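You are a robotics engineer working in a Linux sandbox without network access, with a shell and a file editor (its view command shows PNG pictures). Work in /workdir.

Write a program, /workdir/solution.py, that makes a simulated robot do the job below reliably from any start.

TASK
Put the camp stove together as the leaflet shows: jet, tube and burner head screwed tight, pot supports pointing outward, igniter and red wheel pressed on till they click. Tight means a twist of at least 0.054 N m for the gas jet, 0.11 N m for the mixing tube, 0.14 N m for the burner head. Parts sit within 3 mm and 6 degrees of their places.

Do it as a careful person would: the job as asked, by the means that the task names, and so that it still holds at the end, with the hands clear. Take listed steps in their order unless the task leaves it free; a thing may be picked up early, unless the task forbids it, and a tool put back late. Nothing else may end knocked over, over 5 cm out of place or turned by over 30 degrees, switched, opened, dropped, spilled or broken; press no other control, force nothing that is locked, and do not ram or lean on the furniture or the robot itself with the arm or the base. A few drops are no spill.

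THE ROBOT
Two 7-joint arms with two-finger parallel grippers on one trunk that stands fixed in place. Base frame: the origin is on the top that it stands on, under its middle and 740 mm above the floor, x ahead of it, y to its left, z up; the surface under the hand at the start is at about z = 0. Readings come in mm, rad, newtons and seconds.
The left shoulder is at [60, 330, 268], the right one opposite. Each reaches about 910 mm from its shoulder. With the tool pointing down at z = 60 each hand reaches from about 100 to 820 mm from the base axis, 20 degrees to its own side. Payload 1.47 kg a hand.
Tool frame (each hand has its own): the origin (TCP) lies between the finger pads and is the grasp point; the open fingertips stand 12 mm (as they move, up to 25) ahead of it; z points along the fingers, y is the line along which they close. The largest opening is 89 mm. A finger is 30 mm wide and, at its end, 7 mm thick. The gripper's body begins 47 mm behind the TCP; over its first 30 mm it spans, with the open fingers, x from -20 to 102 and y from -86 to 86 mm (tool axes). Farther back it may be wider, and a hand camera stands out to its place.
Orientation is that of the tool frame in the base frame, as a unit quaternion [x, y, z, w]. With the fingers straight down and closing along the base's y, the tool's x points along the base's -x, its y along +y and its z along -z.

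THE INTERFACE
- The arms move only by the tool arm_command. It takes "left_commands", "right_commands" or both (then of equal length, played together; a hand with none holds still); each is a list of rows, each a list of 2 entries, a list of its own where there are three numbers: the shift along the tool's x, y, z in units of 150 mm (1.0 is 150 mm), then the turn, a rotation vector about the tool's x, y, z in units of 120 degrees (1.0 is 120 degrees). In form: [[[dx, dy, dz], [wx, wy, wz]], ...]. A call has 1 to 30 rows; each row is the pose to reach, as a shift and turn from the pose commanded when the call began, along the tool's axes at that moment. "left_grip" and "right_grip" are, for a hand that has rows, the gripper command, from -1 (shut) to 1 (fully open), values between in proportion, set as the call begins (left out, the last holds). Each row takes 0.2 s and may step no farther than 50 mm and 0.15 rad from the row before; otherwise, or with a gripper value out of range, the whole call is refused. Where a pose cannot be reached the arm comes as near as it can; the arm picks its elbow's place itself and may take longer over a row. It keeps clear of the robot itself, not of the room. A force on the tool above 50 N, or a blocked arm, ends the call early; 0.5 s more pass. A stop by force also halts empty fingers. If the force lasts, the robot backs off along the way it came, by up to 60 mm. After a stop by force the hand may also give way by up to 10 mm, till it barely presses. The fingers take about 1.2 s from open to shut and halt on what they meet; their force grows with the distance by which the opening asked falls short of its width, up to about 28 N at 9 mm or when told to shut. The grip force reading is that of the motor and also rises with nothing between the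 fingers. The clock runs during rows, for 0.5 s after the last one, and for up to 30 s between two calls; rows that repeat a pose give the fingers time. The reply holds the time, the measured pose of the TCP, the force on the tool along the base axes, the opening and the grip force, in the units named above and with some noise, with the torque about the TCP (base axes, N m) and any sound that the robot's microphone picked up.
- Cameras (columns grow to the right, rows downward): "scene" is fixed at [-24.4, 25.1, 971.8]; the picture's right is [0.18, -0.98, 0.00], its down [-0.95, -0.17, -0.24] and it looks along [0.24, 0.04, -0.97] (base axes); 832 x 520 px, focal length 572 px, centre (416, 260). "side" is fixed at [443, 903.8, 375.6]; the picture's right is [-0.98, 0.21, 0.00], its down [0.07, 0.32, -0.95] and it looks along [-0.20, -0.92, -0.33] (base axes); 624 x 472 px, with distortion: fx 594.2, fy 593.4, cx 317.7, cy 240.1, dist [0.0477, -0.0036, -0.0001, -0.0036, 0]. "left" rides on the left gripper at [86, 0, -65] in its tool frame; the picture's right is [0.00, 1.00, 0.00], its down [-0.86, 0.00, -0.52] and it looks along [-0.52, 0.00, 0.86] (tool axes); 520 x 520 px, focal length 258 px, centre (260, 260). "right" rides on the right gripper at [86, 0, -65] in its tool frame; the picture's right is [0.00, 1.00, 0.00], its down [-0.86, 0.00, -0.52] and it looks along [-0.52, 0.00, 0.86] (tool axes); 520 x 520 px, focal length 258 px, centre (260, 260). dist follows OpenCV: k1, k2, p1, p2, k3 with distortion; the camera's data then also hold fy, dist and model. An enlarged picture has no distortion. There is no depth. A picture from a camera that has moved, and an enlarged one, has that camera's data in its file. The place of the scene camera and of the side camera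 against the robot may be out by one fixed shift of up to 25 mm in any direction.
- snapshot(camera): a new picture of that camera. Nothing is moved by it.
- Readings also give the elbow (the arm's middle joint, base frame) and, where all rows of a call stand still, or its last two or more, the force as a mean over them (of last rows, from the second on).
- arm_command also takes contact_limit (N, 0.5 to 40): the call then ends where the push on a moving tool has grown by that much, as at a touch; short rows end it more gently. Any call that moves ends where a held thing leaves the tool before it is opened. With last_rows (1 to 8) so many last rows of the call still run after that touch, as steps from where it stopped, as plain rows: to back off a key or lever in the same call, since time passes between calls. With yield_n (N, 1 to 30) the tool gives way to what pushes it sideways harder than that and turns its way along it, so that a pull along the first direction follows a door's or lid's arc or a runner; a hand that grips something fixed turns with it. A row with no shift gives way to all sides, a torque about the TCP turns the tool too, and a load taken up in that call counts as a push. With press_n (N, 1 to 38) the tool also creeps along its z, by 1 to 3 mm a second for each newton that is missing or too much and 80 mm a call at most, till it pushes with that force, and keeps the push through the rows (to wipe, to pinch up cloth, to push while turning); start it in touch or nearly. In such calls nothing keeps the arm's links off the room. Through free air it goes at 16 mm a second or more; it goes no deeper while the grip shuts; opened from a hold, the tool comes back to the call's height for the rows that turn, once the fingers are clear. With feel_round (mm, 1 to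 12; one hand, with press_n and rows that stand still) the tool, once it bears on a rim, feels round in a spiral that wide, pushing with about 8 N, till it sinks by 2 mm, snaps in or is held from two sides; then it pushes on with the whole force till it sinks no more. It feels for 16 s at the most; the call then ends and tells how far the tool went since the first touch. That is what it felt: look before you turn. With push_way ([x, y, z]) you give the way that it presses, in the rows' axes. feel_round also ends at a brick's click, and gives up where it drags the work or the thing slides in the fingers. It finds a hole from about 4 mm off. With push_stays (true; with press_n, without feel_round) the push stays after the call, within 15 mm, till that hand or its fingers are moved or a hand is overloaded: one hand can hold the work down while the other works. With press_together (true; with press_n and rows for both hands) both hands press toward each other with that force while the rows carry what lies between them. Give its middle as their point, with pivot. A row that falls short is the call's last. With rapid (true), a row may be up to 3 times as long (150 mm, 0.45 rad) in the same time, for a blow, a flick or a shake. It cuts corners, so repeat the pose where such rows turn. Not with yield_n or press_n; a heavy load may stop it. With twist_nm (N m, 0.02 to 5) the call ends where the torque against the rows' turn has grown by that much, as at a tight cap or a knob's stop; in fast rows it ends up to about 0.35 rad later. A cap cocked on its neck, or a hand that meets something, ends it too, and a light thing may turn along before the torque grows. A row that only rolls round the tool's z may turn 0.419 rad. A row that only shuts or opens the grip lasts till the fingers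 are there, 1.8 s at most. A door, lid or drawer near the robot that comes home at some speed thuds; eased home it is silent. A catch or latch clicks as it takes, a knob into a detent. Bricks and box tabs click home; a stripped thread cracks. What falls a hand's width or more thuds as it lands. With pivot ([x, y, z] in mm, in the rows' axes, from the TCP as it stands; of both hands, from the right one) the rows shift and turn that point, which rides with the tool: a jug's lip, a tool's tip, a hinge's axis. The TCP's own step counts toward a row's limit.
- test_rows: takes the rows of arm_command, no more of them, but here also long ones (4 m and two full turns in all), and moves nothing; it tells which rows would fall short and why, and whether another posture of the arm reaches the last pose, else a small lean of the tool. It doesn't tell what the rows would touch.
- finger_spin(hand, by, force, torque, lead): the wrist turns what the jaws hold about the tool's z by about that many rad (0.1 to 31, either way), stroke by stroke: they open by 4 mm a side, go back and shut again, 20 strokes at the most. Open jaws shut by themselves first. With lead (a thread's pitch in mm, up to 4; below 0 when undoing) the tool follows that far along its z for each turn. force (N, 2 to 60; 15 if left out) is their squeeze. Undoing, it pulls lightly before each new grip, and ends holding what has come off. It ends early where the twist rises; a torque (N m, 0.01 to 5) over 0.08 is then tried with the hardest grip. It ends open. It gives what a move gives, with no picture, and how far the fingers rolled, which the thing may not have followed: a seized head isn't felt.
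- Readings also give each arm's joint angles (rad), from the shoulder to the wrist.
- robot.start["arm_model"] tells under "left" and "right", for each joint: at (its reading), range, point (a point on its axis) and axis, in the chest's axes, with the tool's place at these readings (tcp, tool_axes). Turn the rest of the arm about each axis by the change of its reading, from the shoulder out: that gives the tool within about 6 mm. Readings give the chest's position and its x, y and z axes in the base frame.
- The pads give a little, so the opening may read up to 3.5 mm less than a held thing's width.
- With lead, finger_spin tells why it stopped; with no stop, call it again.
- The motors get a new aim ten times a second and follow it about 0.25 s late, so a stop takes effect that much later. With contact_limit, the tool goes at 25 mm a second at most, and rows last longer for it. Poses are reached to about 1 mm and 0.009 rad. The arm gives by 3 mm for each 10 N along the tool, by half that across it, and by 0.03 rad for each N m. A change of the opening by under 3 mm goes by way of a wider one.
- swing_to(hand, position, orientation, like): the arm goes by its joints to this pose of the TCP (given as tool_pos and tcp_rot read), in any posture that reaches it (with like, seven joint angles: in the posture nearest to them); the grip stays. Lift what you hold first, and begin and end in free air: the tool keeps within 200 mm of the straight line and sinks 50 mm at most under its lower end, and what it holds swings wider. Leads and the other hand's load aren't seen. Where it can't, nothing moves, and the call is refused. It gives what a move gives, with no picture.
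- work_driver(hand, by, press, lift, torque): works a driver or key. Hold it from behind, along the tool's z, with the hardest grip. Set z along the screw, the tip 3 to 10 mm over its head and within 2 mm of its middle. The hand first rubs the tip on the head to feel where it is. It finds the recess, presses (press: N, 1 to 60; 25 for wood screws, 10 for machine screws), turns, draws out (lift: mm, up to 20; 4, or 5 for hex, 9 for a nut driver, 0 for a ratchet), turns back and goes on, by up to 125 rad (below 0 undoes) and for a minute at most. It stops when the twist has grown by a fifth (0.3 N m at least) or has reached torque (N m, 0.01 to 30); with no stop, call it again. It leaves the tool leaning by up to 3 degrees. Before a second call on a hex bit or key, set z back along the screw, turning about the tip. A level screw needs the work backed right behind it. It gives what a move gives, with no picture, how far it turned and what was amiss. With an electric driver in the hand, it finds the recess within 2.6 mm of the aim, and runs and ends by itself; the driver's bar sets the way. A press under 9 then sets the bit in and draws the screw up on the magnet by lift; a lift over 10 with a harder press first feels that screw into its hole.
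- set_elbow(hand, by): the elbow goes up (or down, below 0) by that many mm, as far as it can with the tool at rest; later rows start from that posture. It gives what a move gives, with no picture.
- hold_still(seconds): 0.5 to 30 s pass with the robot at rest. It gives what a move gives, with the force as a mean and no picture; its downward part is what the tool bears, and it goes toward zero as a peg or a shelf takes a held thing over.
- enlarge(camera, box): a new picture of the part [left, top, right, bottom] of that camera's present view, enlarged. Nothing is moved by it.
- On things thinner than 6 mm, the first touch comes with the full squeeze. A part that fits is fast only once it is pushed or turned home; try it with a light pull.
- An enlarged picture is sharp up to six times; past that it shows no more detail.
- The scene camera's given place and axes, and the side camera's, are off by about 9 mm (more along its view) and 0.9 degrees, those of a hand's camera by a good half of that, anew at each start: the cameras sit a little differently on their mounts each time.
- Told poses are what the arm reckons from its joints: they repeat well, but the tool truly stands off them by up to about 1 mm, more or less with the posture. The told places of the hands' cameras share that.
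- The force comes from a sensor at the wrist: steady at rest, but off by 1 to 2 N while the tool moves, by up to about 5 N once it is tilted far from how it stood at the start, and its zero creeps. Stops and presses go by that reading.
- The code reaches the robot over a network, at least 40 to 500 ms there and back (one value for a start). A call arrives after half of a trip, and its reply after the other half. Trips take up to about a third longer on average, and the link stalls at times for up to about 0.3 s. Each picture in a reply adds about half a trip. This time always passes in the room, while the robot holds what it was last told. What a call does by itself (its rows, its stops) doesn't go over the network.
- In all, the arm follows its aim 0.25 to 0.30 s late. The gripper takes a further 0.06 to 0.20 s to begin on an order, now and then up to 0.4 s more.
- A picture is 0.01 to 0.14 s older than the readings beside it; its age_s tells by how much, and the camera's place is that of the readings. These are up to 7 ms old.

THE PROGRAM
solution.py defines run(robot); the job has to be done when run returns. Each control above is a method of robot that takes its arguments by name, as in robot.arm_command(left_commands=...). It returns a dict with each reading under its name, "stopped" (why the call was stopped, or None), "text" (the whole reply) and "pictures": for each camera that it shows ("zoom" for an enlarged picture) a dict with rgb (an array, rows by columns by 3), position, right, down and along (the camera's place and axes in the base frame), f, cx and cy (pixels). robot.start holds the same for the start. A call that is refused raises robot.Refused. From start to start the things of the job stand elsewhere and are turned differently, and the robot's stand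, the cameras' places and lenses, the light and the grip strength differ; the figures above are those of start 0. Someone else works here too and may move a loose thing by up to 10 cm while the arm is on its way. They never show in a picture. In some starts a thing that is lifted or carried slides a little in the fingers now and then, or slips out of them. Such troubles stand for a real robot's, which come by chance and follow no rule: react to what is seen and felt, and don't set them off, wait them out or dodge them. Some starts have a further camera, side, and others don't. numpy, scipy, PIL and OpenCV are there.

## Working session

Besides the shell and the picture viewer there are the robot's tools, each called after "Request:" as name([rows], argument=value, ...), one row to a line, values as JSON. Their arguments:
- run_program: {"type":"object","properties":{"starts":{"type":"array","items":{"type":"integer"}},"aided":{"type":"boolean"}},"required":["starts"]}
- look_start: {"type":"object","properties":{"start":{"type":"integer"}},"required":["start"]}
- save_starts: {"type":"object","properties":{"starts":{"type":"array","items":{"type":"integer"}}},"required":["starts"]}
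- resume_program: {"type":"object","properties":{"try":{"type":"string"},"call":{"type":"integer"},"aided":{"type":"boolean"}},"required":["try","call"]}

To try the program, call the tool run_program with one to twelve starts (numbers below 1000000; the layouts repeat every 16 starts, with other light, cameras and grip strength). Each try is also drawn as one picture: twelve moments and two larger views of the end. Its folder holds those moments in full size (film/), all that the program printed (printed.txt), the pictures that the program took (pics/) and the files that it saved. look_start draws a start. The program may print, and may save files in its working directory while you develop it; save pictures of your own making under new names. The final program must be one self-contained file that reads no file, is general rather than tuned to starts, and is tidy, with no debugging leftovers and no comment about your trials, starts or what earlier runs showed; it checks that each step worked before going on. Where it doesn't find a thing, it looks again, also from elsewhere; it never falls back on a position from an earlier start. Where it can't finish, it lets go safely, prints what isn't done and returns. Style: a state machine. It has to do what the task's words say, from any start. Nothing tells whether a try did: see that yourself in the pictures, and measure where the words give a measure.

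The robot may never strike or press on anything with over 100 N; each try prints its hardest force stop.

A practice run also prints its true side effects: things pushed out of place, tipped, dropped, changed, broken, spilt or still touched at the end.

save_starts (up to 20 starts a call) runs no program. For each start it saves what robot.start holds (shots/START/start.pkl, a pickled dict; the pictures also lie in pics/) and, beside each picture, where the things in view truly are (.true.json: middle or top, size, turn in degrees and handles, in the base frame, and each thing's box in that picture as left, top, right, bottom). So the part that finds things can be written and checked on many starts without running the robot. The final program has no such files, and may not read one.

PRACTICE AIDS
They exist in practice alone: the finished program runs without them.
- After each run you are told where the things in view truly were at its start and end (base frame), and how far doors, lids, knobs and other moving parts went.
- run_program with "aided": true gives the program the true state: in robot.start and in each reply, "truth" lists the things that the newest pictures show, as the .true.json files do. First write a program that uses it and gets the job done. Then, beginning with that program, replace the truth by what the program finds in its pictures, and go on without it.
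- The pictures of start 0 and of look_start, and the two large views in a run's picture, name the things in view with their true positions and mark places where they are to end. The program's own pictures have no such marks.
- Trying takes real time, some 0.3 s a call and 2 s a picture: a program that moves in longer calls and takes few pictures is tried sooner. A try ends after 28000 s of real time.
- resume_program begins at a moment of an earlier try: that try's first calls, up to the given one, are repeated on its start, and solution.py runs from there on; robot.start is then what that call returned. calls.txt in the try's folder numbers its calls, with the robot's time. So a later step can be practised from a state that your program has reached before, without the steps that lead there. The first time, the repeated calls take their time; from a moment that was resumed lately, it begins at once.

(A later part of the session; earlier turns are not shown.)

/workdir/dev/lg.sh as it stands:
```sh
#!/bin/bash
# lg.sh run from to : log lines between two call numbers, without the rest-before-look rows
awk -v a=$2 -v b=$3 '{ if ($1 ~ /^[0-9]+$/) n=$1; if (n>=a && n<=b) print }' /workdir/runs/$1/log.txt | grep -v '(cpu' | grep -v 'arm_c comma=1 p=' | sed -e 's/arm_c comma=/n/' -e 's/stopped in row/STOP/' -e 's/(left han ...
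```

Request:
run_program(starts=[32,33,34,35,36,37,38,40,42,43,44,47], aided=true)

```text
start 32: the program ran to its end; ended at 680 s after 331 calls; force stops 0; side effects: none; picture: runs/028_start32/film.png
truly, at the start (base frame, mm): stove base middle [238.0, 104.0, 17.0], turned 110.0 degrees; air collar middle [398.0, 201.0, 9.0], turned 167.0 degrees; wind guard middle [486.0, 376.0, 7.0], turned 162.0 degrees; pot support middle [191.0, -145.0, 56.0], turned -85.0 degrees; pot support middle [238.0, -141.0, 56.0], turned -85.0 degrees; pot support middle [286.0, -137.0, 56.0], turned -85.0 degrees; pot support middle [334.0, -133.0, 56.0], turned -85.0 degrees; gas jet middle [187.0, 388.0, 8.0], turned 4.0 degrees; mixing tube middle [250.0, 377.0, 29.0], turned 30.0 degrees; burner head middle [429.0, 125.0, 16.0], turned 153.0 degrees; igniter middle [118.0, -155.0, 31.0], turned -125.0 degrees; valve wheel middle [253.0, 267.0, 9.0], turned -25.0 degrees; slotted rest middle [262.0, -138.0, 14.0], turned -85.0 degrees; peg block middle [340.0, -38.0, 11.0], turned -90.0 degrees; leaflet middle [603.0, 104.0, 133.0], turned -85.0 degrees
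truly, at the end (base frame, mm): stove base middle [238.0, 104.0, 17.0], turned 110.0 degrees; air collar middle [398.0, 201.0, 9.0], turned 167.0 degrees; wind guard middle [486.0, 376.0, 7.0], turned 162.0 degrees; pot support middle [275.0, -187.0, 9.0], turned -107.0 degrees; pot support middle [251.0, 159.0, 58.0], turned 65.0 degrees; pot support middle [282.0, 72.0, 58.0], turned -25.0 degrees; pot support middle [196.0, 37.0, 58.0], turned -115.0 degrees; gas jet middle [187.0, 388.0, 8.0], turned 4.0 degrees; mixing tube middle [250.0, 377.0, 29.0], turned 30.0 degrees; burner head middle [429.0, 125.0, 16.0], turned 153.0 degrees; igniter middle [118.0, -155.0, 31.0], turned -125.0 degrees; valve wheel middle [253.0, 267.0, 9.0], turned -25.0 degrees; slotted rest middle [262.0, -139.0, 14.0], turned -85.0 degrees; peg block middle [340.0, -38.0, 11.0], turned -90.0 degrees
[44] drop from 93 aside 0
[54] the slotted rest isn't where it was
[80] grasp: the fingers didn't shut on the pot support
[111] pot support: -0.2 mm high, 0.5 mm aside, leaning by 3.9 degrees
[145] pot support: -0.1 mm high, 0.6 mm aside, leaning by 0.2 degrees
[177] pot support: -0.2 mm high, 1.8 mm aside, leaning by 3.6 degrees
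[285] grasp: the fingers didn't shut on the pot support
Traceback (most recent call last):
  File "solution.py", line 2271, in run
    job.run()
    ~~~~~~~^^
  File "solution.py", line 1563, in run
    state = getattr(self, state.name.lower())() if self.effort <= STATES_PER_STEP else State.GIVE_UP
            ~~~~~~~~~~~~~~~~~~~~~~~~~~~~~~~~~^^
  File "solution.py", line 2200, in g
    return f(self)
  File "solution.py", line 1861, in nudge
    self.reach_down()
    ~~~~~~~~~~~~~~~^^
  File "solution.py", line 1850, in reach_down
    arm.line(over)
    ~~~~~~~~^^^^^^
  File "solution.py", line 839, in line
    touched = self.follow([start @ Pose.step(way * (k + 1) / count) for k in range(count)], **options)
  File "solution.py", line 821, in follow
    stop = self.call("arm_command", **{f"{self.side}_commands": rows}, **options)
  File "solution.py", line 795, in call
    reply = getattr(self.robot, control)(**arguments)
  File "solution.py", line 2176, in call
    if _S['n'] > _S.get('limit', 1300): raise RuntimeError("call limit")
                                        ^^^^^^^^^^^^^^^^^^^^^^^^^^^^^^^^
RuntimeError: call limit

clock 679.2 calls 331

start 33: the program ran to its end; ended at 359 s after 216 calls; force stops 0; side effects: none; picture: runs/028_start33/film.png
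truly, at the start (base frame, mm): stove base middle [214.0, 46.0, 17.0], turned 58.0 degrees; air collar middle [164.0, 346.0, 9.0], turned 165.0 degrees; wind guard middle [388.0, 345.0, 7.0], turned -116.0 degrees; pot support middle [225.0, -242.0, 56.0], turned -90.0 degrees; pot support middle [273.0, -242.0, 56.0], turned -90.0 degrees; pot support middle [321.0, -242.0, 56.0], turned -90.0 degrees; pot support middle [369.0, -243.0, 56.0], turned -90.0 degrees; gas jet middle [357.0, -153.0, 8.0], turned -10.0 degrees; mixing tube middle [404.0, 236.0, 29.0], turned 153.0 degrees; burner head middle [387.0, 137.0, 16.0], turned -47.0 degrees; igniter middle [388.0, 33.0, 31.0], turned 169.0 degrees; valve wheel middle [91.0, -179.0, 9.0], turned -173.0 degrees; leaflet middle [572.0, -41.0, 133.0], turned -79.0 degrees; slotted rest middle [297.0, -241.0, 14.0], turned -90.0 degrees; peg block middle [290.0, -138.0, 11.0], turned -90.0 degrees
truly, at the end (base frame, mm): stove base middle [214.0, 46.0, 17.0], turned 58.0 degrees; air collar middle [164.0, 346.0, 9.0], turned 165.0 degrees; wind guard middle [388.0, 345.0, 7.0], turned -116.0 degrees; pot support middle [217.0, -11.0, 58.0], turned -77.0 degrees; pot support middle [136.0, 40.0, 58.0], turned -167.0 degrees; pot support middle [184.0, 117.0, 58.0], turned 103.0 degrees; pot support middle [265.0, 69.0, 58.0], turned 13.0 degrees; gas jet middle [357.0, -153.0, 8.0], turned -10.0 degrees; mixing tube middle [404.0, 236.0, 29.0], turned 153.0 degrees; burner head middle [387.0, 137.0, 16.0], turned -47.0 degrees; igniter middle [388.0, 33.0, 31.0], turned 169.0 degrees; valve wheel middle [91.0, -179.0, 9.0], turned -173.0 degrees
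[46] drop from 102 aside 0
[93] pot support: 6.5 mm high, 1.3 mm aside, leaning by 4.4 degrees
[116] pot support: 0.0 mm high, 1.3 mm aside, leaning by 4.1 degrees
[149] pot support: -0.4 mm high, 1.7 mm aside, leaning by 3.6 degrees
[181] pot support: -0.1 mm high, 0.3 mm aside, leaning by 2.0 degrees
[213] pot support: -0.7 mm high, 1.1 mm aside, leaning by 2.4 degrees
[216] The stove is put together.
clock 358.4 calls 216

start 34: the program ran to its end; ended at 268 s after 194 calls; force stops 0; side effects: none; picture: runs/028_start34/film.png
truly, at the start (base frame, mm): stove base middle [153.0, 100.0, 17.0], turned -7.0 degrees; air collar middle [410.0, 40.0, 9.0], turned 121.0 degrees; wind guard middle [394.0, 287.0, 7.0], turned 37.0 degrees; pot support middle [167.0, -166.0, 56.0], turned -92.0 degrees; pot support middle [215.0, -168.0, 56.0], turned -92.0 degrees; pot support middle [263.0, -170.0, 56.0], turned -92.0 degrees; pot support middle [311.0, -172.0, 56.0], turned -92.0 degrees; gas jet middle [76.0, -76.0, 8.0], turned 19.0 degrees; mixing tube middle [355.0, 184.0, 29.0], turned -28.0 degrees; burner head middle [148.0, 251.0, 16.0], turned -178.0 degrees; igniter middle [299.0, -263.0, 31.0], turned 27.0 degrees; valve wheel middle [327.0, 74.0, 9.0], turned 139.0 degrees; leaflet middle [570.0, 56.0, 133.0], turned -93.0 degrees; peg block middle [290.0, -88.0, 11.0], turned -90.0 degrees; slotted rest middle [239.0, -168.0, 14.0], turned -92.0 degrees
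truly, at the end (base frame, mm): stove base middle [153.0, 100.0, 17.0], turned -7.0 degrees; air collar middle [410.0, 40.0, 9.0], turned 121.0 degrees; wind guard middle [394.0, 287.0, 7.0], turned 37.0 degrees; pot support middle [197.0, 63.0, 58.0], turned -52.0 degrees; pot support middle [103.0, 74.0, 58.0], turned -142.0 degrees; pot support middle [207.0, 156.0, 58.0], turned 38.0 degrees; pot support middle [115.0, 166.0, 58.0], turned 128.0 degrees; gas jet middle [76.0, -76.0, 8.0], turned 19.0 degrees; mixing tube middle [355.0, 184.0, 29.0], turned -28.0 degrees; burner head middle [148.0, 251.0, 16.0], turned -178.0 degrees; igniter middle [299.0, -263.0, 31.0], turned 27.0 degrees; valve wheel middle [327.0, 74.0, 9.0], turned 139.0 degrees
[43] drop from 47 aside 0
[81] pot support: -0.1 mm high, 1.4 mm aside, leaning by 3.7 degrees
[113] pot support: 0.1 mm high, 0.7 mm aside, leaning by 2.4 degrees
[118] the slotted rest isn't where it was
[156] pot support: -0.1 mm high, 0.7 mm aside, leaning by 2.6 degrees
[191] pot support: 0.1 mm high, 1.3 mm aside, leaning by 0.8 degrees
[194] The stove is put together.
clock 267.5 calls 194

start 35: the program ran to its end; ended at 704 s after 331 calls; force stops 0; side effects: stove arm1 is still touched; picture: runs/028_start35/film.png
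truly, at the start (base frame, mm): stove base middle [272.0, 40.0, 17.0], turned -88.0 degrees; air collar middle [330.0, 370.0, 9.0], turned 167.0 degrees; wind guard middle [21.0, 175.0, 7.0], turned 58.0 degrees; pot support middle [71.0, -146.0, 56.0], turned -105.0 degrees; pot support middle [117.0, -159.0, 56.0], turned -105.0 degrees; pot support middle [164.0, -171.0, 56.0], turned -105.0 degrees; pot support middle [210.0, -183.0, 56.0], turned -105.0 degrees; gas jet middle [214.0, 269.0, 8.0], turned 154.0 degrees; mixing tube middle [252.0, 350.0, 29.0], turned -128.0 degrees; burner head middle [235.0, 207.0, 16.0], turned 94.0 degrees; igniter middle [141.0, 129.0, 31.0], turned 3.0 degrees; valve wheel middle [177.0, -277.0, 9.0], turned -66.0 degrees; leaflet middle [549.0, 96.0, 133.0], turned -87.0 degrees; peg block middle [290.0, -88.0, 11.0], turned -90.0 degrees; slotted rest middle [141.0, -164.0, 14.0], turned -105.0 degrees
truly, at the end (base frame, mm): stove base middle [272.0, 40.0, 17.0], turned -88.0 degrees; air collar middle [330.0, 370.0, 9.0], turned 167.0 degrees; wind guard middle [21.0, 175.0, 7.0], turned 58.0 degrees; pot support middle [231.0, -4.0, 326.0], turned -150.0 degrees; pot support middle [242.0, -8.0, 58.0], turned -133.0 degrees; pot support middle [336.0, -5.0, 58.0], turned -43.0 degrees; pot support middle [239.0, 87.0, 58.0], turned 137.0 degrees; gas jet middle [214.0, 269.0, 8.0], turned 154.0 degrees; mixing tube middle [252.0, 350.0, 29.0], turned -128.0 degrees; burner head middle [235.0, 207.0, 16.0], turned 94.0 degrees; igniter middle [141.0, 129.0, 31.0], turned 3.0 degrees; valve wheel middle [177.0, -277.0, 9.0], turned -66.0 degrees; peg block middle [290.0, -88.0, 11.0], turned -90.0 degrees; slotted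 rest middle [140.0, -164.0, 14.0], turned -105.0 degrees; leaflet middle [549.0, 96.0, 133.0], turned -87.0 degrees
[44] drop from 46 aside 11
[76] pot support: -0.3 mm high, 1.1 mm aside, leaning by 3.5 degrees
[110] pot support: 0.0 mm high, 0.6 mm aside, leaning by 3.8 degrees
[144] pot support: -0.3 mm high, 0.8 mm aside, leaning by 3.4 degrees
[186] grasp: the fingers didn't shut on the pot support
[320] hand_over: swing_to was refused: it found no way there; nothing moved
[322] hand_over: swing_to was refused: it found no way there; nothing moved
Traceback (most recent call last):
  File "solution.py", line 2271, in run
    job.run()
    ~~~~~~~^^
  File "solution.py", line 1563, in run
    state = getattr(self, state.name.lower())() if self.effort <= STATES_PER_STEP else State.GIVE_UP
            ~~~~~~~~~~~~~~~~~~~~~~~~~~~~~~~~~^^
  File "solution.py", line 2200, in g
    return f(self)
  File "solution.py", line 1909, in hand_over
    giver.set_fingers(giver.opening + PICK_PLAY)
    ~~~~~~~~~~~~~~~~~^^^^^^^^^^^^^^^^^^^^^^^^^^^
  File "solution.py", line 856, in set_fingers
    self.stay(opening=opening)
    ~~~~~~~~~^^^^^^^^^^^^^^^^^
  File "solution.py", line 851, in stay
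    self.follow([self.aim] * rows, **options)
    ~~~~~~~~~~~^^^^^^^^^^^^^^^^^^^^^^^^^^^^^^
  File "solution.py", line 821, in follow
    stop = self.call("arm_command", **{f"{self.side}_commands": rows}, **options)
  File "solution.py", line 795, in call
    reply = getattr(self.robot, control)(**arguments)
  File "solution.py", line 2176, in call
    if _S['n'] > _S.get('limit', 1300): raise RuntimeError("call limit")
                                        ^^^^^^^^^^^^^^^^^^^^^^^^^^^^^^^^
RuntimeError: call limit

clock 703.8 calls 331

start 36: the program ran to its end; ended at 252 s after 178 calls; force stops 0; side effects: none; picture: runs/028_start36/film.png
truly, at the start (base frame, mm): stove base middle [211.0, 88.0, 17.0], turned 95.0 degrees; air collar middle [388.0, 248.0, 9.0], turned -134.0 degrees; wind guard middle [278.0, 350.0, 7.0], turned -17.0 degrees; pot support middle [103.0, -121.0, 56.0], turned -94.0 degrees; pot support middle [150.0, -124.0, 56.0], turned -94.0 degrees; pot support middle [198.0, -127.0, 56.0], turned -94.0 degrees; pot support middle [246.0, -131.0, 56.0], turned -94.0 degrees; gas jet middle [46.0, 203.0, 8.0], turned 154.0 degrees; mixing tube middle [121.0, 202.0, 29.0], turned -172.0 degrees; burner head middle [401.0, 130.0, 16.0], turned 153.0 degrees; igniter middle [357.0, 75.0, 31.0], turned 79.0 degrees; valve wheel middle [427.0, -162.0, 9.0], turned -71.0 degrees; leaflet middle [591.0, 137.0, 133.0], turned -90.0 degrees; peg block middle [290.0, -38.0, 11.0], turned -90.0 degrees; slotted rest middle [174.0, -125.0, 14.0], turned -94.0 degrees
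truly, at the end (base frame, mm): stove base middle [211.0, 88.0, 17.0], turned 95.0 degrees; air collar middle [388.0, 248.0, 9.0], turned -134.0 degrees; wind guard middle [278.0, 350.0, 7.0], turned -17.0 degrees; pot support middle [152.0, 36.0, 58.0], turned -130.0 degrees; pot support middle [244.0, 45.0, 58.0], turned -40.0 degrees; pot support middle [237.0, 136.0, 58.0], turned 50.0 degrees; pot support middle [146.0, 127.0, 58.0], turned 140.0 degrees; gas jet middle [46.0, 203.0, 8.0], turned 154.0 degrees; mixing tube middle [121.0, 202.0, 29.0], turned -172.0 degrees; burner head middle [401.0, 130.0, 16.0], turned 153.0 degrees; igniter middle [357.0, 75.0, 31.0], turned 79.0 degrees; valve wheel middle [427.0, -162.0, 9.0], turned -71.0 degrees
[45] drop from 124 aside 1
[78] pot support: 0.3 mm high, 0.8 mm aside, leaning by 3.9 degrees
[110] pot support: -0.3 mm high, 1.0 mm aside, leaning by 0.4 degrees
[142] pot support: -0.1 mm high, 0.6 mm aside, leaning by 0.2 degrees
[175] pot support: -0.5 mm high, 0.3 mm aside, leaning by 0.2 degrees
[178] The stove is put together.
clock 251.9 calls 178

start 37: the program ran to its end; ended at 561 s after 331 calls; force stops 0; side effects: stove rest is still touched; stove arm1 is still touched; picture: runs/028_start37/film.png
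truly, at the start (base frame, mm): stove base middle [275.0, 138.0, 17.0], turned -91.0 degrees; air collar middle [415.0, 386.0, 9.0], turned -81.0 degrees; wind guard middle [240.0, 397.0, 7.0], turned 121.0 degrees; pot support middle [216.0, -139.0, 56.0], turned -83.0 degrees; pot support middle [264.0, -133.0, 56.0], turned -83.0 degrees; pot support middle [312.0, -127.0, 56.0], turned -83.0 degrees; pot support middle [359.0, -121.0, 56.0], turned -83.0 degrees; gas jet middle [325.0, -38.0, 8.0], turned 74.0 degrees; mixing tube middle [469.0, 447.0, 29.0], turned 151.0 degrees; burner head middle [425.0, 89.0, 16.0], turned 153.0 degrees; igniter middle [235.0, 281.0, 31.0], turned 47.0 degrees; valve wheel middle [421.0, 28.0, 9.0], turned 13.0 degrees; slotted rest middle [288.0, -129.0, 14.0], turned -83.0 degrees; peg block middle [340.0, 12.0, 11.0], turned -90.0 degrees; leaflet middle [631.0, 255.0, 133.0], turned -84.0 degrees
truly, at the end (base frame, mm): stove base middle [275.0, 138.0, 17.0], turned -91.0 degrees; air collar middle [415.0, 386.0, 9.0], turned -81.0 degrees; wind guard middle [240.0, 397.0, 7.0], turned 121.0 degrees; pot support middle [224.0, -130.0, 11.0], turned -159.0 degrees; pot support middle [338.0, 184.0, 58.0], turned 45.0 degrees; pot support middle [336.0, 90.0, 58.0], turned -46.0 degrees; pot support middle [242.0, 92.0, 58.0], turned -136.0 degrees; gas jet middle [325.0, -38.0, 8.0], turned 74.0 degrees; mixing tube middle [469.0, 447.0, 29.0], turned 151.0 degrees; burner head middle [425.0, 89.0, 16.0], turned 153.0 degrees; igniter middle [235.0, 281.0, 31.0], turned 47.0 degrees; valve wheel middle [421.0, 28.0, 9.0], turned 13.0 degrees; slotted rest middle [288.0, -129.0, 14.0], turned -83.0 degrees; peg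 block middle [340.0, 12.0, 11.0], turned -90.0 degrees
[46] drop from 144 aside 13
[92] grasp: the fingers didn't shut on the pot support
[127] pot support: 0.0 mm high, 0.9 mm aside, leaning by 3.8 degrees
[160] pot support: -0.3 mm high, 0.9 mm aside, leaning by 1.9 degrees
[194] pot support: 0.1 mm high, 1.0 mm aside, leaning by 3.9 degrees
[200] aim: stopped (right hand): the arm was blocked (forearm on something outside); the commanded pose is now the measured one
[316] grasp: the fingers didn't shut on the pot support
Traceback (most recent call last):
  File "solution.py", line 2271, in run
    job.run()
    ~~~~~~~^^
  File "solution.py", line 1563, in run
    state = getattr(self, state.name.lower())() if self.effort <= STATES_PER_STEP else State.GIVE_UP
            ~~~~~~~~~~~~~~~~~~~~~~~~~~~~~~~~~^^
  File "solution.py", line 2200, in g
    return f(self)
  File "solution.py", line 1876, in grasp
    arm.line(arm.aim.moved(UP * 30), step=6)
    ~~~~~~~~^^^^^^^^^^^^^^^^^^^^^^^^^^^^^^^^
  File "solution.py", line 839, in line
    touched = self.follow([start @ Pose.step(way * (k + 1) / count) for k in range(count)], **options)
  File "solution.py", line 821, in follow
    stop = self.call("arm_command", **{f"{self.side}_commands": rows}, **options)
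  File "solution.py", line 795, in call
    reply = getattr(self.robot, control)(**arguments)
  File "solution.py", line 2176, in call
    if _S['n'] > _S.get('limit', 1300): raise RuntimeError("call limit")
                                        ^^^^^^^^^^^^^^^^^^^^^^^^^^^^^^^^
RuntimeError: call limit

clock 560.7 calls 331

start 38: the program ran to its end; ended at 454 s after 331 calls; force stops 0; side effects: none; picture: runs/028_start38/film.png
truly, at the start (base frame, mm): stove base middle [363.0, -268.0, 17.0], turned -52.0 degrees; air collar middle [367.0, -45.0, 9.0], turned -114.0 degrees; wind guard middle [99.0, -183.0, 7.0], turned -101.0 degrees; pot support middle [433.0, -550.0, 56.0], turned -46.0 degrees; pot support middle [467.0, -517.0, 56.0], turned -46.0 degrees; pot support middle [502.0, -483.0, 56.0], turned -46.0 degrees; pot support middle [536.0, -450.0, 56.0], turned -46.0 degrees; gas jet middle [231.0, -312.0, 8.0], turned -99.0 degrees; mixing tube middle [494.0, -194.0, 29.0], turned -94.0 degrees; burner head middle [251.0, -141.0, 16.0], turned 111.0 degrees; igniter middle [396.0, -434.0, 31.0], turned 138.0 degrees; valve wheel middle [597.0, -244.0, 9.0], turned -7.0 degrees; leaflet middle [630.0, -34.0, 133.0], turned -47.0 degrees; slotted rest middle [484.0, -499.0, 14.0], turned -46.0 degrees; peg block middle [515.0, -317.0, 11.0], turned -45.0 degrees
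truly, at the end (base frame, mm): stove base middle [363.0, -268.0, 17.0], turned -52.0 degrees; air collar middle [367.0, -45.0, 9.0], turned -114.0 degrees; wind guard middle [99.0, -183.0, 7.0], turned -101.0 degrees; pot support middle [423.0, -532.0, 26.0], turned -46.0 degrees; pot support middle [368.0, -322.0, 58.0], turned -97.0 degrees; pot support middle [383.0, -195.0, 58.0], turned 84.0 degrees; pot support middle [440.0, -265.0, 58.0], turned -6.0 degrees; gas jet middle [231.0, -312.0, 8.0], turned -99.0 degrees; mixing tube middle [494.0, -194.0, 29.0], turned -94.0 degrees; burner head middle [251.0, -141.0, 16.0], turned 111.0 degrees; igniter middle [396.0, -434.0, 31.0], turned 138.0 degrees; valve wheel middle [597.0, -244.0, 9.0], turned -7.0 degrees; slotted rest middle [484.0, -499.0, 14.0], turned -46.0 degrees; peg block middle [515.0, -317.0, 11.0], turned -45.0 degrees
[45] drop from 59 aside 10
[79] pot support: -0.3 mm high, 0.1 mm aside, leaning by 0.2 degrees
[151] pot support: -0.2 mm high, 0.9 mm aside, leaning by 0.2 degrees
[184] pot support: -0.4 mm high, 1.4 mm aside, leaning by 0.7 degrees
[189] aim: no grip on the pot support is within reach
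Traceback (most recent call last):
  File "solution.py", line 2271, in run
    job.run()
    ~~~~~~~^^
  File "solution.py", line 1563, in run
    state = getattr(self, state.name.lower())() if self.effort <= STATES_PER_STEP else State.GIVE_UP
            ~~~~~~~~~~~~~~~~~~~~~~~~~~~~~~~~~^^
  File "solution.py", line 2200, in g
    return f(self)
  File "solution.py", line 1821, in aim
    self.fly(arm, backed_off(self.pick.tool, part), opening=self.pick.width + self.pick.play + 6 * bool(part.on))
    ~~~~~~~~^^^^^^^^^^^^^^^^^^^^^^^^^^^^^^^^^^^^^^^^^^^^^^^^^^^^^^^^^^^^^^^^^^^^^^^^^^^^^^^^^^^^^^^^^^^^^^^^^^^^^
  File "solution.py", line 1595, in fly
    arm.swing(pose)
    ~~~~~~~~~^^^^^^
  File "solution.py", line 873, in swing
    stop = self.call("swing_to", hand=self.side, position=goal.p.tolist(),
  File "solution.py", line 795, in call
    reply = getattr(self.robot, control)(**arguments)
  File "solution.py", line 2176, in call
    if _S['n'] > _S.get('limit', 1300): raise RuntimeError("call limit")
                                        ^^^^^^^^^^^^^^^^^^^^^^^^^^^^^^^^
RuntimeError: call limit

clock 453.3 calls 331

start 40: the program ran to its end; ended at 574 s after 309 calls; force stops 0; side effects: none; picture: runs/028_start40/film.png
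truly, at the start (base frame, mm): stove base middle [308.0, 76.0, 17.0], turned -107.0 degrees; air collar middle [417.0, 269.0, 9.0], turned -57.0 degrees; wind guard middle [286.0, 406.0, 7.0], turned -92.0 degrees; pot support middle [143.0, -201.0, 56.0], turned -80.0 degrees; pot support middle [191.0, -192.0, 56.0], turned -80.0 degrees; pot support middle [238.0, -184.0, 56.0], turned -80.0 degrees; pot support middle [285.0, -176.0, 56.0], turned -80.0 degrees; gas jet middle [249.0, -53.0, 8.0], turned -162.0 degrees; mixing tube middle [125.0, 235.0, 29.0], turned 33.0 degrees; burner head middle [323.0, 220.0, 16.0], turned -146.0 degrees; igniter middle [443.0, -86.0, 31.0], turned -2.0 degrees; valve wheel middle [406.0, -182.0, 9.0], turned 57.0 degrees; leaflet middle [599.0, 131.0, 133.0], turned -88.0 degrees; peg block middle [340.0, -88.0, 11.0], turned -90.0 degrees; slotted rest middle [214.0, -187.0, 14.0], turned -80.0 degrees
truly, at the end (base frame, mm): stove base middle [308.0, 76.0, 17.0], turned -107.0 degrees; air collar middle [417.0, 269.0, 9.0], turned -57.0 degrees; wind guard middle [286.0, 406.0, 7.0], turned -92.0 degrees; pot support middle [264.0, 40.0, 58.0], turned -152.0 degrees; pot support middle [381.0, 103.0, 58.0], turned 28.0 degrees; pot support middle [354.0, 13.0, 58.0], turned -62.0 degrees; pot support middle [292.0, 129.0, 58.0], turned 117.0 degrees; gas jet middle [249.0, -53.0, 8.0], turned -162.0 degrees; mixing tube middle [125.0, 235.0, 29.0], turned 33.0 degrees; burner head middle [323.0, 220.0, 16.0], turned -146.0 degrees; igniter middle [443.0, -86.0, 31.0], turned -2.0 degrees; valve wheel middle [406.0, -182.0, 9.0], turned 57.0 degrees
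[44] drop from 121 aside 0
[89] the pot support doesn't show in its place
[119] pot support: -0.0 mm high, 1.3 mm aside, leaning by 3.2 degrees
[140] lower: the pot support met something on the way down
[161] pot support: 0.2 mm high, 1.4 mm aside, leaning by 4.1 degrees
[193] pot support: -0.4 mm high, 0.8 mm aside, leaning by 0.6 degrees
[200] the pot support isn't where it was
[206] the pot support isn't where it was
[252] aim: no grip on the pot support is within reach
[262] approach: no grip on the pot support is within reach
[272] the pot support isn't where it was
[309] Not done: pot support
clock 574.4 calls 309

start 42: the program ran to its end; ended at 272 s after 189 calls; force stops 0; side effects: none; picture: runs/028_start42/film.png
truly, at the start (base frame, mm): stove base middle [188.0, 23.0, 17.0], turned 174.0 degrees; air collar middle [383.0, 392.0, 9.0], turned -15.0 degrees; wind guard middle [372.0, 216.0, 7.0], turned -155.0 degrees; pot support middle [136.0, -132.0, 56.0], turned -89.0 degrees; pot support middle [184.0, -131.0, 56.0], turned -89.0 degrees; pot support middle [232.0, -130.0, 56.0], turned -89.0 degrees; pot support middle [280.0, -129.0, 56.0], turned -89.0 degrees; gas jet middle [440.0, 49.0, 8.0], turned -128.0 degrees; mixing tube middle [213.0, 301.0, 29.0], turned 143.0 degrees; burner head middle [196.0, 220.0, 16.0], turned -112.0 degrees; igniter middle [327.0, 173.0, 31.0], turned -41.0 degrees; valve wheel middle [323.0, -226.0, 9.0], turned -92.0 degrees; peg block middle [340.0, -38.0, 11.0], turned -90.0 degrees; leaflet middle [614.0, -1.0, 133.0], turned -97.0 degrees; slotted rest middle [208.0, -129.0, 14.0], turned -89.0 degrees
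truly, at the end (base frame, mm): stove base middle [188.0, 23.0, 17.0], turned 174.0 degrees; air collar middle [383.0, 392.0, 9.0], turned -15.0 degrees; wind guard middle [372.0, 216.0, 7.0], turned -155.0 degrees; pot support middle [134.0, -34.0, 58.0], turned -141.0 degrees; pot support middle [239.0, 50.0, 58.0], turned 39.0 degrees; pot support middle [145.0, 59.0, 58.0], turned 129.0 degrees; pot support middle [228.0, -45.0, 58.0], turned -51.0 degrees; gas jet middle [440.0, 49.0, 8.0], turned -128.0 degrees; mixing tube middle [213.0, 301.0, 29.0], turned 143.0 degrees; burner head middle [196.0, 220.0, 16.0], turned -112.0 degrees; igniter middle [327.0, 173.0, 31.0], turned -41.0 degrees; valve wheel middle [323.0, -226.0, 9.0], turned -92.0 degrees
[43] drop from 91 aside 0
[87] pot support: -0.3 mm high, 1.5 mm aside, leaning by 2.9 degrees
[122] pot support: -0.1 mm high, 1.0 mm aside, leaning by 4.0 degrees
[154] pot support: -0.1 mm high, 1.2 mm aside, leaning by 3.6 degrees
[186] pot support: -0.3 mm high, 0.4 mm aside, leaning by 2.4 degrees
[189] The stove is put together.
clock 271.5 calls 189

start 43: the program ran to its end; ended at 431 s after 264 calls; force stops 0; side effects: none; picture: runs/028_start43/film.png
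truly, at the start (base frame, mm): stove base middle [247.0, 104.0, 17.0], turned -84.0 degrees; air collar middle [356.0, 280.0, 9.0], turned 101.0 degrees; wind guard middle [417.0, 389.0, 7.0], turned -80.0 degrees; pot support middle [196.0, -122.0, 56.0], turned -95.0 degrees; pot support middle [244.0, -127.0, 56.0], turned -95.0 degrees; pot support middle [291.0, -131.0, 56.0], turned -95.0 degrees; pot support middle [339.0, -136.0, 56.0], turned -95.0 degrees; gas jet middle [182.0, 277.0, 8.0], turned 161.0 degrees; mixing tube middle [195.0, 406.0, 29.0], turned -144.0 degrees; burner head middle [241.0, 265.0, 16.0], turned -160.0 degrees; igniter middle [431.0, -10.0, 31.0], turned 174.0 degrees; valve wheel middle [416.0, -264.0, 9.0], turned -57.0 degrees; peg block middle [340.0, -38.0, 11.0], turned -90.0 degrees; leaflet middle [604.0, -20.0, 133.0], turned -85.0 degrees; slotted rest middle [268.0, -128.0, 14.0], turned -95.0 degrees
truly, at the end (base frame, mm): stove base middle [247.0, 104.0, 17.0], turned -84.0 degrees; air collar middle [356.0, 280.0, 9.0], turned 101.0 degrees; wind guard middle [417.0, 389.0, 7.0], turned -80.0 degrees; pot support middle [210.0, 147.0, 58.0], turned 141.0 degrees; pot support middle [303.0, 157.0, 58.0], turned 51.0 degrees; pot support middle [312.0, 66.0, 58.0], turned -39.0 degrees; pot support middle [222.0, 55.0, 58.0], turned -128.0 degrees; gas jet middle [182.0, 277.0, 8.0], turned 161.0 degrees; mixing tube middle [195.0, 406.0, 29.0], turned -144.0 degrees; burner head middle [241.0, 265.0, 16.0], turned -160.0 degrees; igniter middle [431.0, -10.0, 31.0], turned 174.0 degrees; valve wheel middle [416.0, -264.0, 9.0], turned -57.0 degrees
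[45] drop from 129 aside 7
[55] the slotted rest isn't where it was
[69] grasp: the fingers didn't shut on the pot support
[99] pot support: -0.4 mm high, 1.5 mm aside, leaning by 0.8 degrees
[131] pot support: -0.2 mm high, 1.2 mm aside, leaning by 0.5 degrees
[166] pot support: -0.2 mm high, 1.8 mm aside, leaning by 2.6 degrees
[183] grasp: the fingers didn't shut on the pot support
[198] nudge: the arm fell short
[261] pot support: 0.0 mm high, 0.8 mm aside, leaning by 3.8 degrees
[264] The stove is put together.
clock 431.2 calls 264

start 44: the program ran to its end; ended at 701 s after 324 calls; force stops 0; side effects: none; picture: runs/028_start44/film.png
truly, at the start (base frame, mm): stove base middle [266.0, 71.0, 17.0], turned 102.0 degrees; air collar middle [171.0, 294.0, 9.0], turned 93.0 degrees; wind guard middle [213.0, 224.0, 7.0], turned -171.0 degrees; pot support middle [317.0, -192.0, 56.0], turned -111.0 degrees; pot support middle [362.0, -209.0, 56.0], turned -111.0 degrees; pot support middle [407.0, -226.0, 56.0], turned -111.0 degrees; pot support middle [452.0, -243.0, 56.0], turned -111.0 degrees; gas jet middle [411.0, 67.0, 8.0], turned -59.0 degrees; mixing tube middle [491.0, 72.0, 29.0], turned 37.0 degrees; burner head middle [344.0, 259.0, 16.0], turned -88.0 degrees; igniter middle [132.0, -99.0, 31.0], turned 94.0 degrees; valve wheel middle [403.0, -99.0, 9.0], turned -47.0 degrees; slotted rest middle [385.0, -216.0, 14.0], turned -111.0 degrees; peg block middle [340.0, -88.0, 11.0], turned -90.0 degrees; leaflet middle [645.0, 98.0, 133.0], turned -84.0 degrees
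truly, at the end (base frame, mm): stove base middle [266.0, 71.0, 17.0], turned 102.0 degrees; air collar middle [171.0, 294.0, 9.0], turned 93.0 degrees; wind guard middle [213.0, 224.0, 7.0], turned -171.0 degrees; pot support middle [308.0, 32.0, 58.0], turned -33.0 degrees; pot support middle [286.0, 123.0, 58.0], turned 57.0 degrees; pot support middle [217.0, 14.0, 58.0], turned -123.0 degrees; pot support middle [436.0, -242.0, 18.0], turned -100.0 degrees; gas jet middle [411.0, 67.0, 8.0], turned -59.0 degrees; mixing tube middle [491.0, 72.0, 29.0], turned 37.0 degrees; burner head middle [344.0, 259.0, 16.0], turned -88.0 degrees; igniter middle [132.0, -99.0, 31.0], turned 94.0 degrees; valve wheel middle [403.0, -99.0, 9.0], turned -47.0 degrees
[46] drop from 134 aside 17
[80] pot support: -0.1 mm high, 1.1 mm aside, leaning by 4.1 degrees
[112] pot support: -0.6 mm high, 0.5 mm aside, leaning by 0.1 degrees
[144] pot support: -0.5 mm high, 1.8 mm aside, leaning by 0.9 degrees
[218] grasp: the fingers didn't shut on the pot support
[272] grasp: the fingers didn't shut on the pot support
[300] approach: no grip on the pot support is within reach
[309] the pot support isn't where it was
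[315] the pot support isn't where it was
[321] the pot support isn't where it was
[324] Not done: pot support
clock 700.8 calls 324

start 47: the program ran to its end; ended at 296 s after 179 calls; force stops 0; side effects: none; picture: runs/028_start47/film.png
truly, at the start (base frame, mm): stove base middle [287.0, 56.0, 17.0], turned -89.0 degrees; air collar middle [220.0, -70.0, 9.0], turned -126.0 degrees; wind guard middle [232.0, 289.0, 7.0], turned -107.0 degrees; pot support middle [217.0, -240.0, 56.0], turned -86.0 degrees; pot support middle [265.0, -237.0, 56.0], turned -86.0 degrees; pot support middle [313.0, -234.0, 56.0], turned -86.0 degrees; pot support middle [361.0, -230.0, 56.0], turned -86.0 degrees; gas jet middle [467.0, -12.0, 8.0], turned -115.0 degrees; mixing tube middle [416.0, 153.0, 29.0], turned 74.0 degrees; burner head middle [406.0, 248.0, 16.0], turned -28.0 degrees; igniter middle [233.0, 163.0, 31.0], turned -50.0 degrees; valve wheel middle [508.0, -200.0, 9.0], turned 18.0 degrees; peg block middle [340.0, -88.0, 11.0], turned -90.0 degrees; slotted rest middle [289.0, -234.0, 14.0], turned -86.0 degrees; leaflet middle [597.0, 89.0, 133.0], turned -88.0 degrees
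truly, at the end (base frame, mm): stove base middle [287.0, 56.0, 17.0], turned -89.0 degrees; air collar middle [220.0, -70.0, 9.0], turned -126.0 degrees; wind guard middle [232.0, 289.0, 7.0], turned -107.0 degrees; pot support middle [350.0, 104.0, 58.0], turned 46.0 degrees; pot support middle [258.0, 11.0, 58.0], turned -135.0 degrees; pot support middle [351.0, 10.0, 58.0], turned -45.0 degrees; pot support middle [255.0, 104.0, 58.0], turned 135.0 degrees; gas jet middle [467.0, -12.0, 8.0], turned -115.0 degrees; mixing tube middle [416.0, 153.0, 29.0], turned 74.0 degrees; burner head middle [406.0, 248.0, 16.0], turned -28.0 degrees; igniter middle [233.0, 163.0, 31.0], turned -50.0 degrees; valve wheel middle [508.0, -200.0, 9.0], turned 18.0 degrees
[44] drop from 121 aside 0
[78] pot support: 0.2 mm high, 1.1 mm aside, leaning by 4.2 degrees
[112] pot support: -0.3 mm high, 0.3 mm aside, leaning by 0.2 degrees
[144] pot support: 0.2 mm high, 1.4 mm aside, leaning by 4.0 degrees
[176] pot support: 0.2 mm high, 0.5 mm aside, leaning by 3.9 degrees
[179] The stove is put together.
clock 295.8 calls 179
```

```bash
cd /workdir; f(){ bash dev/lg.sh $1 $2 $3 210 | grep -E 'PRINT|pick|seen|STOP|fit pot|== (NUDGE|GRASP|SEARCH)' | sed -e 's/pot support/S/g; s/slotted rest/R/g; s/peg block [^;]*;//; s/(igniter|gas jet|valve wheel|stove base) [^;]*;//g' -E | cut -c1-170; }; f(){ bash dev/lg.sh $1 $2 $3 400 | grep -E 'PRINT|pick|seen|STOP|fit pot|== (NUDGE|GRASP|SEARCH)' | sed -E 's/pot support/S/g; s/slotted rest/R/g; s/(peg block|igniter|gas jet|valve wheel|stove base|air collar|burner head|mixing tube|wind guard) \[[^;|]*;?//g' | cut -c1-160; }; declare -f f > dev/f.sh; echo "### 32"; f 028_start32 180 331; echo "### 37"; f 028_start37 196 331
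```

```text
### 32
 [182] seen: R [261.2 -139.3] ERR=[-0.8 -0.3 -0.2];  S [177. -136.2] ERR=[-0.4 -1.7 -4.1] | missing: []
 pick S right cost=85.7 p=[172.6 -169.9 38.3] r=196 roll=-57 lean=0 push=[44. -1.8 0. ]
 pick S right cost=84.4 p=[234.2 -192.2 28.5] r=222 roll=-82 lean=0 push=[]
 pick S right cost=84.4 p=[234.2 -192.2 28.5] r=222 roll=-82 lean=0 push=[]
 pick S right cost=86.4 p=[212. -120.3 37.1] r=259 roll=41 lean=0 push=[4. -43.8 0. ]
 pick S right cost=86.4 p=[212. -120.3 37.1] r=259 roll=41 lean=0 push=[4. -43.8 0. ]
 pick S right cost=80.5 p=[177.4 -211.6 45.4] r=167 roll=7 lean=14 push=[15.8 20.6 0. ]
 pick S right cost=80.5 p=[177.4 -211.6 45.4] r=167 roll=7 lean=14 push=[15.8 20.6 0. ]
 pick S right cost=89.6 p=[280.2 -162.7 36.8] r=277 roll=-31 lean=0 push=[-43.8 -4.6 0. ]
 pick S right cost=89.6 p=[280.2 -162.7 36.8] r=277 roll=-31 lean=0 push=[-43.8 -4.6 0. ]
 pick S right cost=73.0 p=[226.1 -117.4 42.5] r=270 roll=18 lean=0 push=[-8.7 -24.5 0. ]
 pick S right cost=73.0 p=[226.1 -117.4 42.5] r=270 roll=18 lean=0 push=[-8.7 -24.5 0. ]
 pick S right cost=14.9 p=[255.7 -173.5 31.4] r=251 roll=-73 lean=4 push=[]
 pick S right cost=14.9 p=[255.7 -173.5 31.4] r=251 roll=-73 lean=4 push=[]
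 pick S right cost=52.9 p=[255.7 -173.5 31.4] r=251 roll=-73 lean=4 push=[]
 [219] seen: R [263.3 -139.2] ERR=[1.3 -0.2 -0.2];  S [177.5 -135.4] ERR=[-0.6 -1.3 -5. ] | missing: []
 pick S right cost=64.3 p=[216.2 -166.6 34.5] r=226 roll=95 lean=6 push=[]
 pick S right cost=88.3 p=[182.1 -166.4 38.3] r=204 roll=19 lean=14 push=[42. -13.2 0. ]
 pick S right cost=88.3 p=[182.1 -166.4 38.3] r=204 roll=19 lean=14 push=[42. -13.2 0. ]
 pick S right cost=23.7 p=[167.9 -175. 32.4] r=189 roll=134 lean=1 push=[]
 pick S right cost=23.7 p=[167.9 -175. 32.4] r=189 roll=134 lean=1 push=[]
 pick S right cost=76.7 p=[234.1 -169.6 42.4] r=237 roll=-23 lean=0 push=[-24.4 -8.9 0. ]
 pick S right cost=76.7 p=[234.1 -169.6 42.4] r=237 roll=-23 lean=0 push=[-24.4 -8.9 0. ]
 pick S right cost=11.5 p=[215.4 -173.4 31.9] r=221 roll=-77 lean=5 push=[]
 pick S right cost=11.5 p=[215.4 -173.4 31.9] r=221 roll=-77 lean=5 push=[]
 pick S right cost=50.5 p=[215.4 -173.4 31.9] r=221 roll=-77 lean=5 push=[]
 [246] seen: R [261.6 -140. ] ERR=[-0.4 -1. -0.2];  S [177.5 -135. ] ERR=[-0.7 -1.2 -4.8] | missing: []
 pick S right cost=85.4 p=[240.3 -196.9 30.2] r=224 roll=-76 lean=7 push=[]
 pick S right cost=63.3 p=[210.2 -164.5 31.5] r=223 roll=97 lean=1 push=[]
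 pick S right cost=63.3 p=[210.2 -164.5 31.5] r=223 roll=97 lean=1 push=[]
 pick S right cost=27.8 p=[212.6 -168.8 31.6] r=222 roll=-141 lean=1 push=[]
 pick S right cost=27.8 p=[212.6 -168.8 31.6] r=222 roll=-141 lean=1 push=[]
 pick S right cost=84.0 p=[183.5 -173.1 35.9] r=200 roll=-74 lean=0 push=[40.7 -16.8 0. ]
 pick S right cost=84.0 p=[183.5 -173.1 35.9] r=200 roll=-74 lean=0 push=[40.7 -16.8 0. ]
 pick S right cost=88.2 p=[172.6 -170.6 35.2] r=195 roll=-61 lean=0 push=[43.8 -4.6 0. ]
== NUDGE S effort=23
 [274] seen: R [254.6 -140. ] ERR=[-7.4 -1. -0.2];  S [215.7 -137.5] ERR=[-0.9 -1.3 -1.1] | missing: []
 pick S right cost=86.0 p=[263.6 -156.1 37.9] r=268 roll=-56 lean=14 push=[-11.5 -42.5 0. ]
 [277] seen: R [265.6 -139.1] ERR=[3.6 -0.1 -0.2];  S [216.3 -138.4] ERR=[0.3 -2.1 -0.2] | missing: []
 pick S right cost=88.9 p=[271.2 -217.6 26.1] r=239 roll=-78 lean=4 push=[]
 pick S right cost=88.2 p=[268.2 -218.1 20.7] r=236 roll=-80 lean=11 push=[]
== GRASP S effort=27
 283 t=565 r n2 conta=5 p=[268.7 -218.4 25.9] yaw=-51 tilt=11.3 F=[-0.1 -0.4 1.6] Tz=0.010 w=66.4 j7=56 j3=-15 STOP 2 touch
PRINT grasp: the fingers didn't shut on the S
 pick S right cost=91.1 p=[266.4 -157.3 35. ] r=269 roll=103 lean=0 push=[-26.5 -35.1 0. ]
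 [291] seen: R [261.3 -139.2] ERR=[-0.7 -0.2 -0.2];  S [211.9 -135.2] ERR=[-1.4 0.4 -2. ] | missing: []
 pick S right cost=90.1 p=[260.6 -199. 27.2] r=240 roll=102 lean=7 push=[]
 pick S right cost=93.4 p=[230.9 -199.8 31. ] r=215 roll=8 lean=14 push=[31.2 -31.1 0. ]
 pick S right cost=93.4 p=[230.9 -199.8 31. ] r=215 roll=8 lean=14 push=[31.2 -31.1 0. ]
 pick S right cost=91.0 p=[231.9 -202.3 31.7] r=214 roll=-1 lean=14 push=[25.3 -36. 0. ]
== NUDGE S effort=33
 [308] seen:  S [208. -153.3] ERR=[1.3 -1.3 1.7] | missing: []
 pick S right cost=82.9 p=[241.1 -203.8 35. ] r=221 roll=29 lean=0 push=[39.4 -19.6 0. ]
 [311] seen: R [264.9 -138.4] ERR=[2.9 0.6 -0.2];  S [206.1 -152.7] ERR=[-0.7 -0.8 -0.4] | missing: []
 pick S right cost=86.9 p=[234.1 -201.4 32.5] r=216 roll=-35 lean=0 push=[44. 0.7 0. ]
 pick S right cost=86.2 p=[235.1 -201.6 31.5] r=217 roll=-35 lean=0 push=[44. 0.9 0. ]
== NUDGE S effort=37
 [323] seen: R [264.9 -138.2] ERR=[2.9 0.8 -0.2];  S [233. -164.3] ERR=[-1.5 0.5 1.3] | missing: []
 pick S right cost=83.5 p=[215.6 -166.3 36.9] r=226 roll=27 lean=0 push=[42.1 -12.7 0. ]
 [327] seen: R [261.4 -139.1] ERR=[-0.6 -0.1 -0.2]; S [232.3 -165.2] ERR=[-2. 0. -0.] | missing: []
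 pick S right cost=84.9 p=[214.3 -170.4 35.2] r=222 roll=35 lean=0 push=[43.5 -6.8 0. ]
 pick S right cost=85.1 p=[217.5 -162.2 35.8] r=230 roll=17 lean=0 push=[39.5 -19.3 0. ]
== NUDGE S effort=41
### 37
 [199] seen: R [285.9 -128.5] ERR=[-1.1 0.5 -0.2];  S [213.6 -82.2] ERR=[1.1 -4.6 -6.6] | missing: ['mixing tube']
 pick S right cost=84.4 p=[196.9 -182.8 40.3] r=201 roll=-19 lean=0 push=[22.9 12.3 0. ]
PRINT aim: stopped the arm was blocked (forearm on something outside); the commanded pose is now the measured one
 pick S right cost=87.6 p=[188.4 -180.1 43.2] r=197 roll=-1 lean=14 push=[17.3 19.4 0. ]
 [204] seen: S [200.7 -86.9] ERR=[-6.6 -8.6 -9.2] | missing: ['mixing tube']
 pick S right cost=15.0 p=[205.4 -86.9 40.2] r=283 roll=34 lean=13 push=[]
 pick S right cost=83.4 p=[187.3 -186.2 40. ] r=192 roll=0 lean=14 push=[17.1 19.6 0. ]
 pick S right cost=83.4 p=[187.3 -186.2 40. ] r=192 roll=0 lean=14 push=[17.1 19.6 0. ]
 pick S right cost=73.8 p=[184.2 -144.8 42.4] r=223 roll=-45 lean=0 push=[25.5 4.9 0. ]
 pick S right cost=73.8 p=[184.2 -144.8 42.4] r=223 roll=-45 lean=0 push=[25.5 4.9 0. ]
 pick S right cost=78.8 p=[181.7 -162.1 45.3] r=207 roll=-24 lean=14 push=[22.5 13. 0. ]
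 pick S right cost=78.8 p=[181.7 -162.1 45.3] r=207 roll=-24 lean=14 push=[22.5 13. 0. ]
 pick S right cost=73.8 p=[184.1 -144.7 42.4] r=223 roll=-44 lean=0 push=[25.5 5.3 0. ]
 pick S right cost=73.8 p=[184.1 -144.7 42.4] r=223 roll=-44 lean=0 push=[25.5 5.3 0. ]
 pick S right cost=79.0 p=[179.5 -166.1 45.1] r=203 roll=-23 lean=14 push=[22.4 13.3 0. ]
 pick S right cost=79.0 p=[179.5 -166.1 45.1] r=203 roll=-23 lean=14 push=[22.4 13.3 0. ]
 pick S right cost=73.8 p=[184.3 -145. 42.5] r=223 roll=-44 lean=0 push=[25.5 5.2 0. ]
 pick S right cost=73.8 p=[184.3 -145. 42.5] r=223 roll=-44 lean=0 push=[25.5 5.2 0. ]
 pick S right cost=82.6 p=[181.9 -161.6 45.4] r=208 roll=-24 lean=14 push=[22.5 13. 0. ]
 pick S right cost=82.6 p=[181.9 -161.6 45.4] r=208 roll=-24 lean=14 push=[22.5 13. 0. ]
 pick S right cost=73.8 p=[184.1 -143.9 42.4] r=224 roll=-45 lean=0 push=[25.5 5.3 0. ]
 pick S right cost=73.8 p=[184.1 -143.9 42.4] r=224 roll=-45 lean=0 push=[25.5 5.3 0. ]
 pick S right cost=78.9 p=[181.1 -163.2 45.4] r=206 roll=-24 lean=14 push=[22.5 13. 0. ]
 pick S right cost=78.9 p=[181.1 -163.2 45.4] r=206 roll=-24 lean=14 push=[22.5 13. 0. ]
 pick S right cost=73.8 p=[184.3 -144.3 42.5] r=223 roll=-44 lean=0 push=[25.5 5.3 0. ]
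 pick S right cost=73.8 p=[184.3 -144.3 42.5] r=223 roll=-44 lean=0 push=[25.5 5.3 0. ]
 pick S right cost=83.2 p=[254.6 -129.4 42.3] r=279 roll=-36 lean=0 push=[-25.6 -4.5 0. ]
 pick S right cost=83.2 p=[254.6 -129.4 42.3] r=279 roll=-36 lean=0 push=[-25.6 -4.5 0. ]
 pick S right cost=84.2 p=[260. -143.9 42.5] r=273 roll=-49 lean=0 push=[-25.8 2.9 0. ]
 pick S right cost=84.2 p=[260. -143.9 42.5] r=273 roll=-49 lean=0 push=[-25.8 2.9 0. ]
 pick S right cost=16.4 p=[179.1 -102. 32.1] r=257 roll=71 lean=0 push=[]
 pick S right cost=16.4 p=[179.1 -102. 32.1] r=257 roll=71 lean=0 push=[]
 pick S right cost=82.2 p=[225.5 -170.7 42.4] r=230 roll=26 lean=0 push=[8.8 24.5 0. ]
 pick S right cost=82.2 p=[225.5 -170.7 42.4] r=230 roll=26 lean=0 push=[8.8 24.5 0. ]
 pick S right cost=19.6 p=[178.8 -110.5 31.2] r=250 roll=121 lean=1 push=[]
 pick S right cost=19.6 p=[178.8 -110.5 31.2] r=250 roll=121 lean=1 push=[]
 pick S right cost=83.1 p=[215.1 -158.6 42.4] r=231 roll=-30 lean=0 push=[24.7 8. 0. ]
 pick S right cost=83.1 p=[215.1 -158.6 42.4] r=231 roll=-30 lean=0 push=[24.7 8. 0. ]
 pick S right cost=85.2 p=[207.5 -126.2 29. ] r=252 roll=-57 lean=0 push=[]
 pick S right cost=85.2 p=[207.5 -126.2 29. ] r=252 roll=-57 lean=0 push=[]
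 pick S right cost=88.2 p=[207.5 -126.2 29. ] r=252 roll=123 lean=0 push=[]
 [298] seen: R [286.5 -129.1] ERR=[-0.5 -0.1 -0.1];  S [248.7 -187.2] ERR=[32.9 -7.1 -17.3] | missing: ['mixing tube']
 pick S right cost=7.5 p=[247.2 -171.5 31.8] r=245 roll=-122 lean=2 push=[]
 pick S right cost=22.3 p=[216.9 -178.9 31.3] r=218 roll=-163 lean=0 push=[]
 pick S right cost=22.3 p=[216.9 -178.9 31.3] r=218 roll=-163 lean=0 push=[]
 pick S right cost=11.9 p=[279.3 -175.2 31.2] r=268 roll=-58 lean=1 push=[]
 pick S right cost=11.9 p=[279.3 -175.2 31.2] r=268 roll=-58 lean=1 push=[]
 pick S right cost=8.2 p=[291.5 -170.3 35.7] r=281 roll=-41 lean=4 push=[]
== GRASP S effort=30
 314 t=533 r n2 conta=5 p=[291.9 -170.1 36.2] yaw=-6 tilt=4.4 F=[0.1 0. 0.3] Tz=0.010 w=28.4 j7=50 j3=2 STOP 2 touch
PRINT grasp: the fingers didn't shut on the S
 pick S right cost=47.9 p=[291.5 -170.3 35.7] r=281 roll=-41 lean=4 push=[]
 [321] seen: R [289. -128.4] ERR=[2. 0.6 -0.2];  S [216.1 -85.1] ERR=[0.1 -1.7 0.7] | missing: ['mixing tube']
 pick S right cost=16.4 p=[217.2 -84.4 31.4] r=292 roll=54 lean=4 push=[]
 pick S right cost=13.7 p=[216.1 -83.4 32. ] r=292 roll=54 lean=0 push=[]
== GRASP S effort=35
 327 t=556 r n2 conta=5 p=[217. -82.9 34.7] yaw=111 tilt=0.6 F=[-0.3 0.2 0.8] Tz=0.000 w=27.5 j7=-55 j3=1 STOP 2 touch
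```

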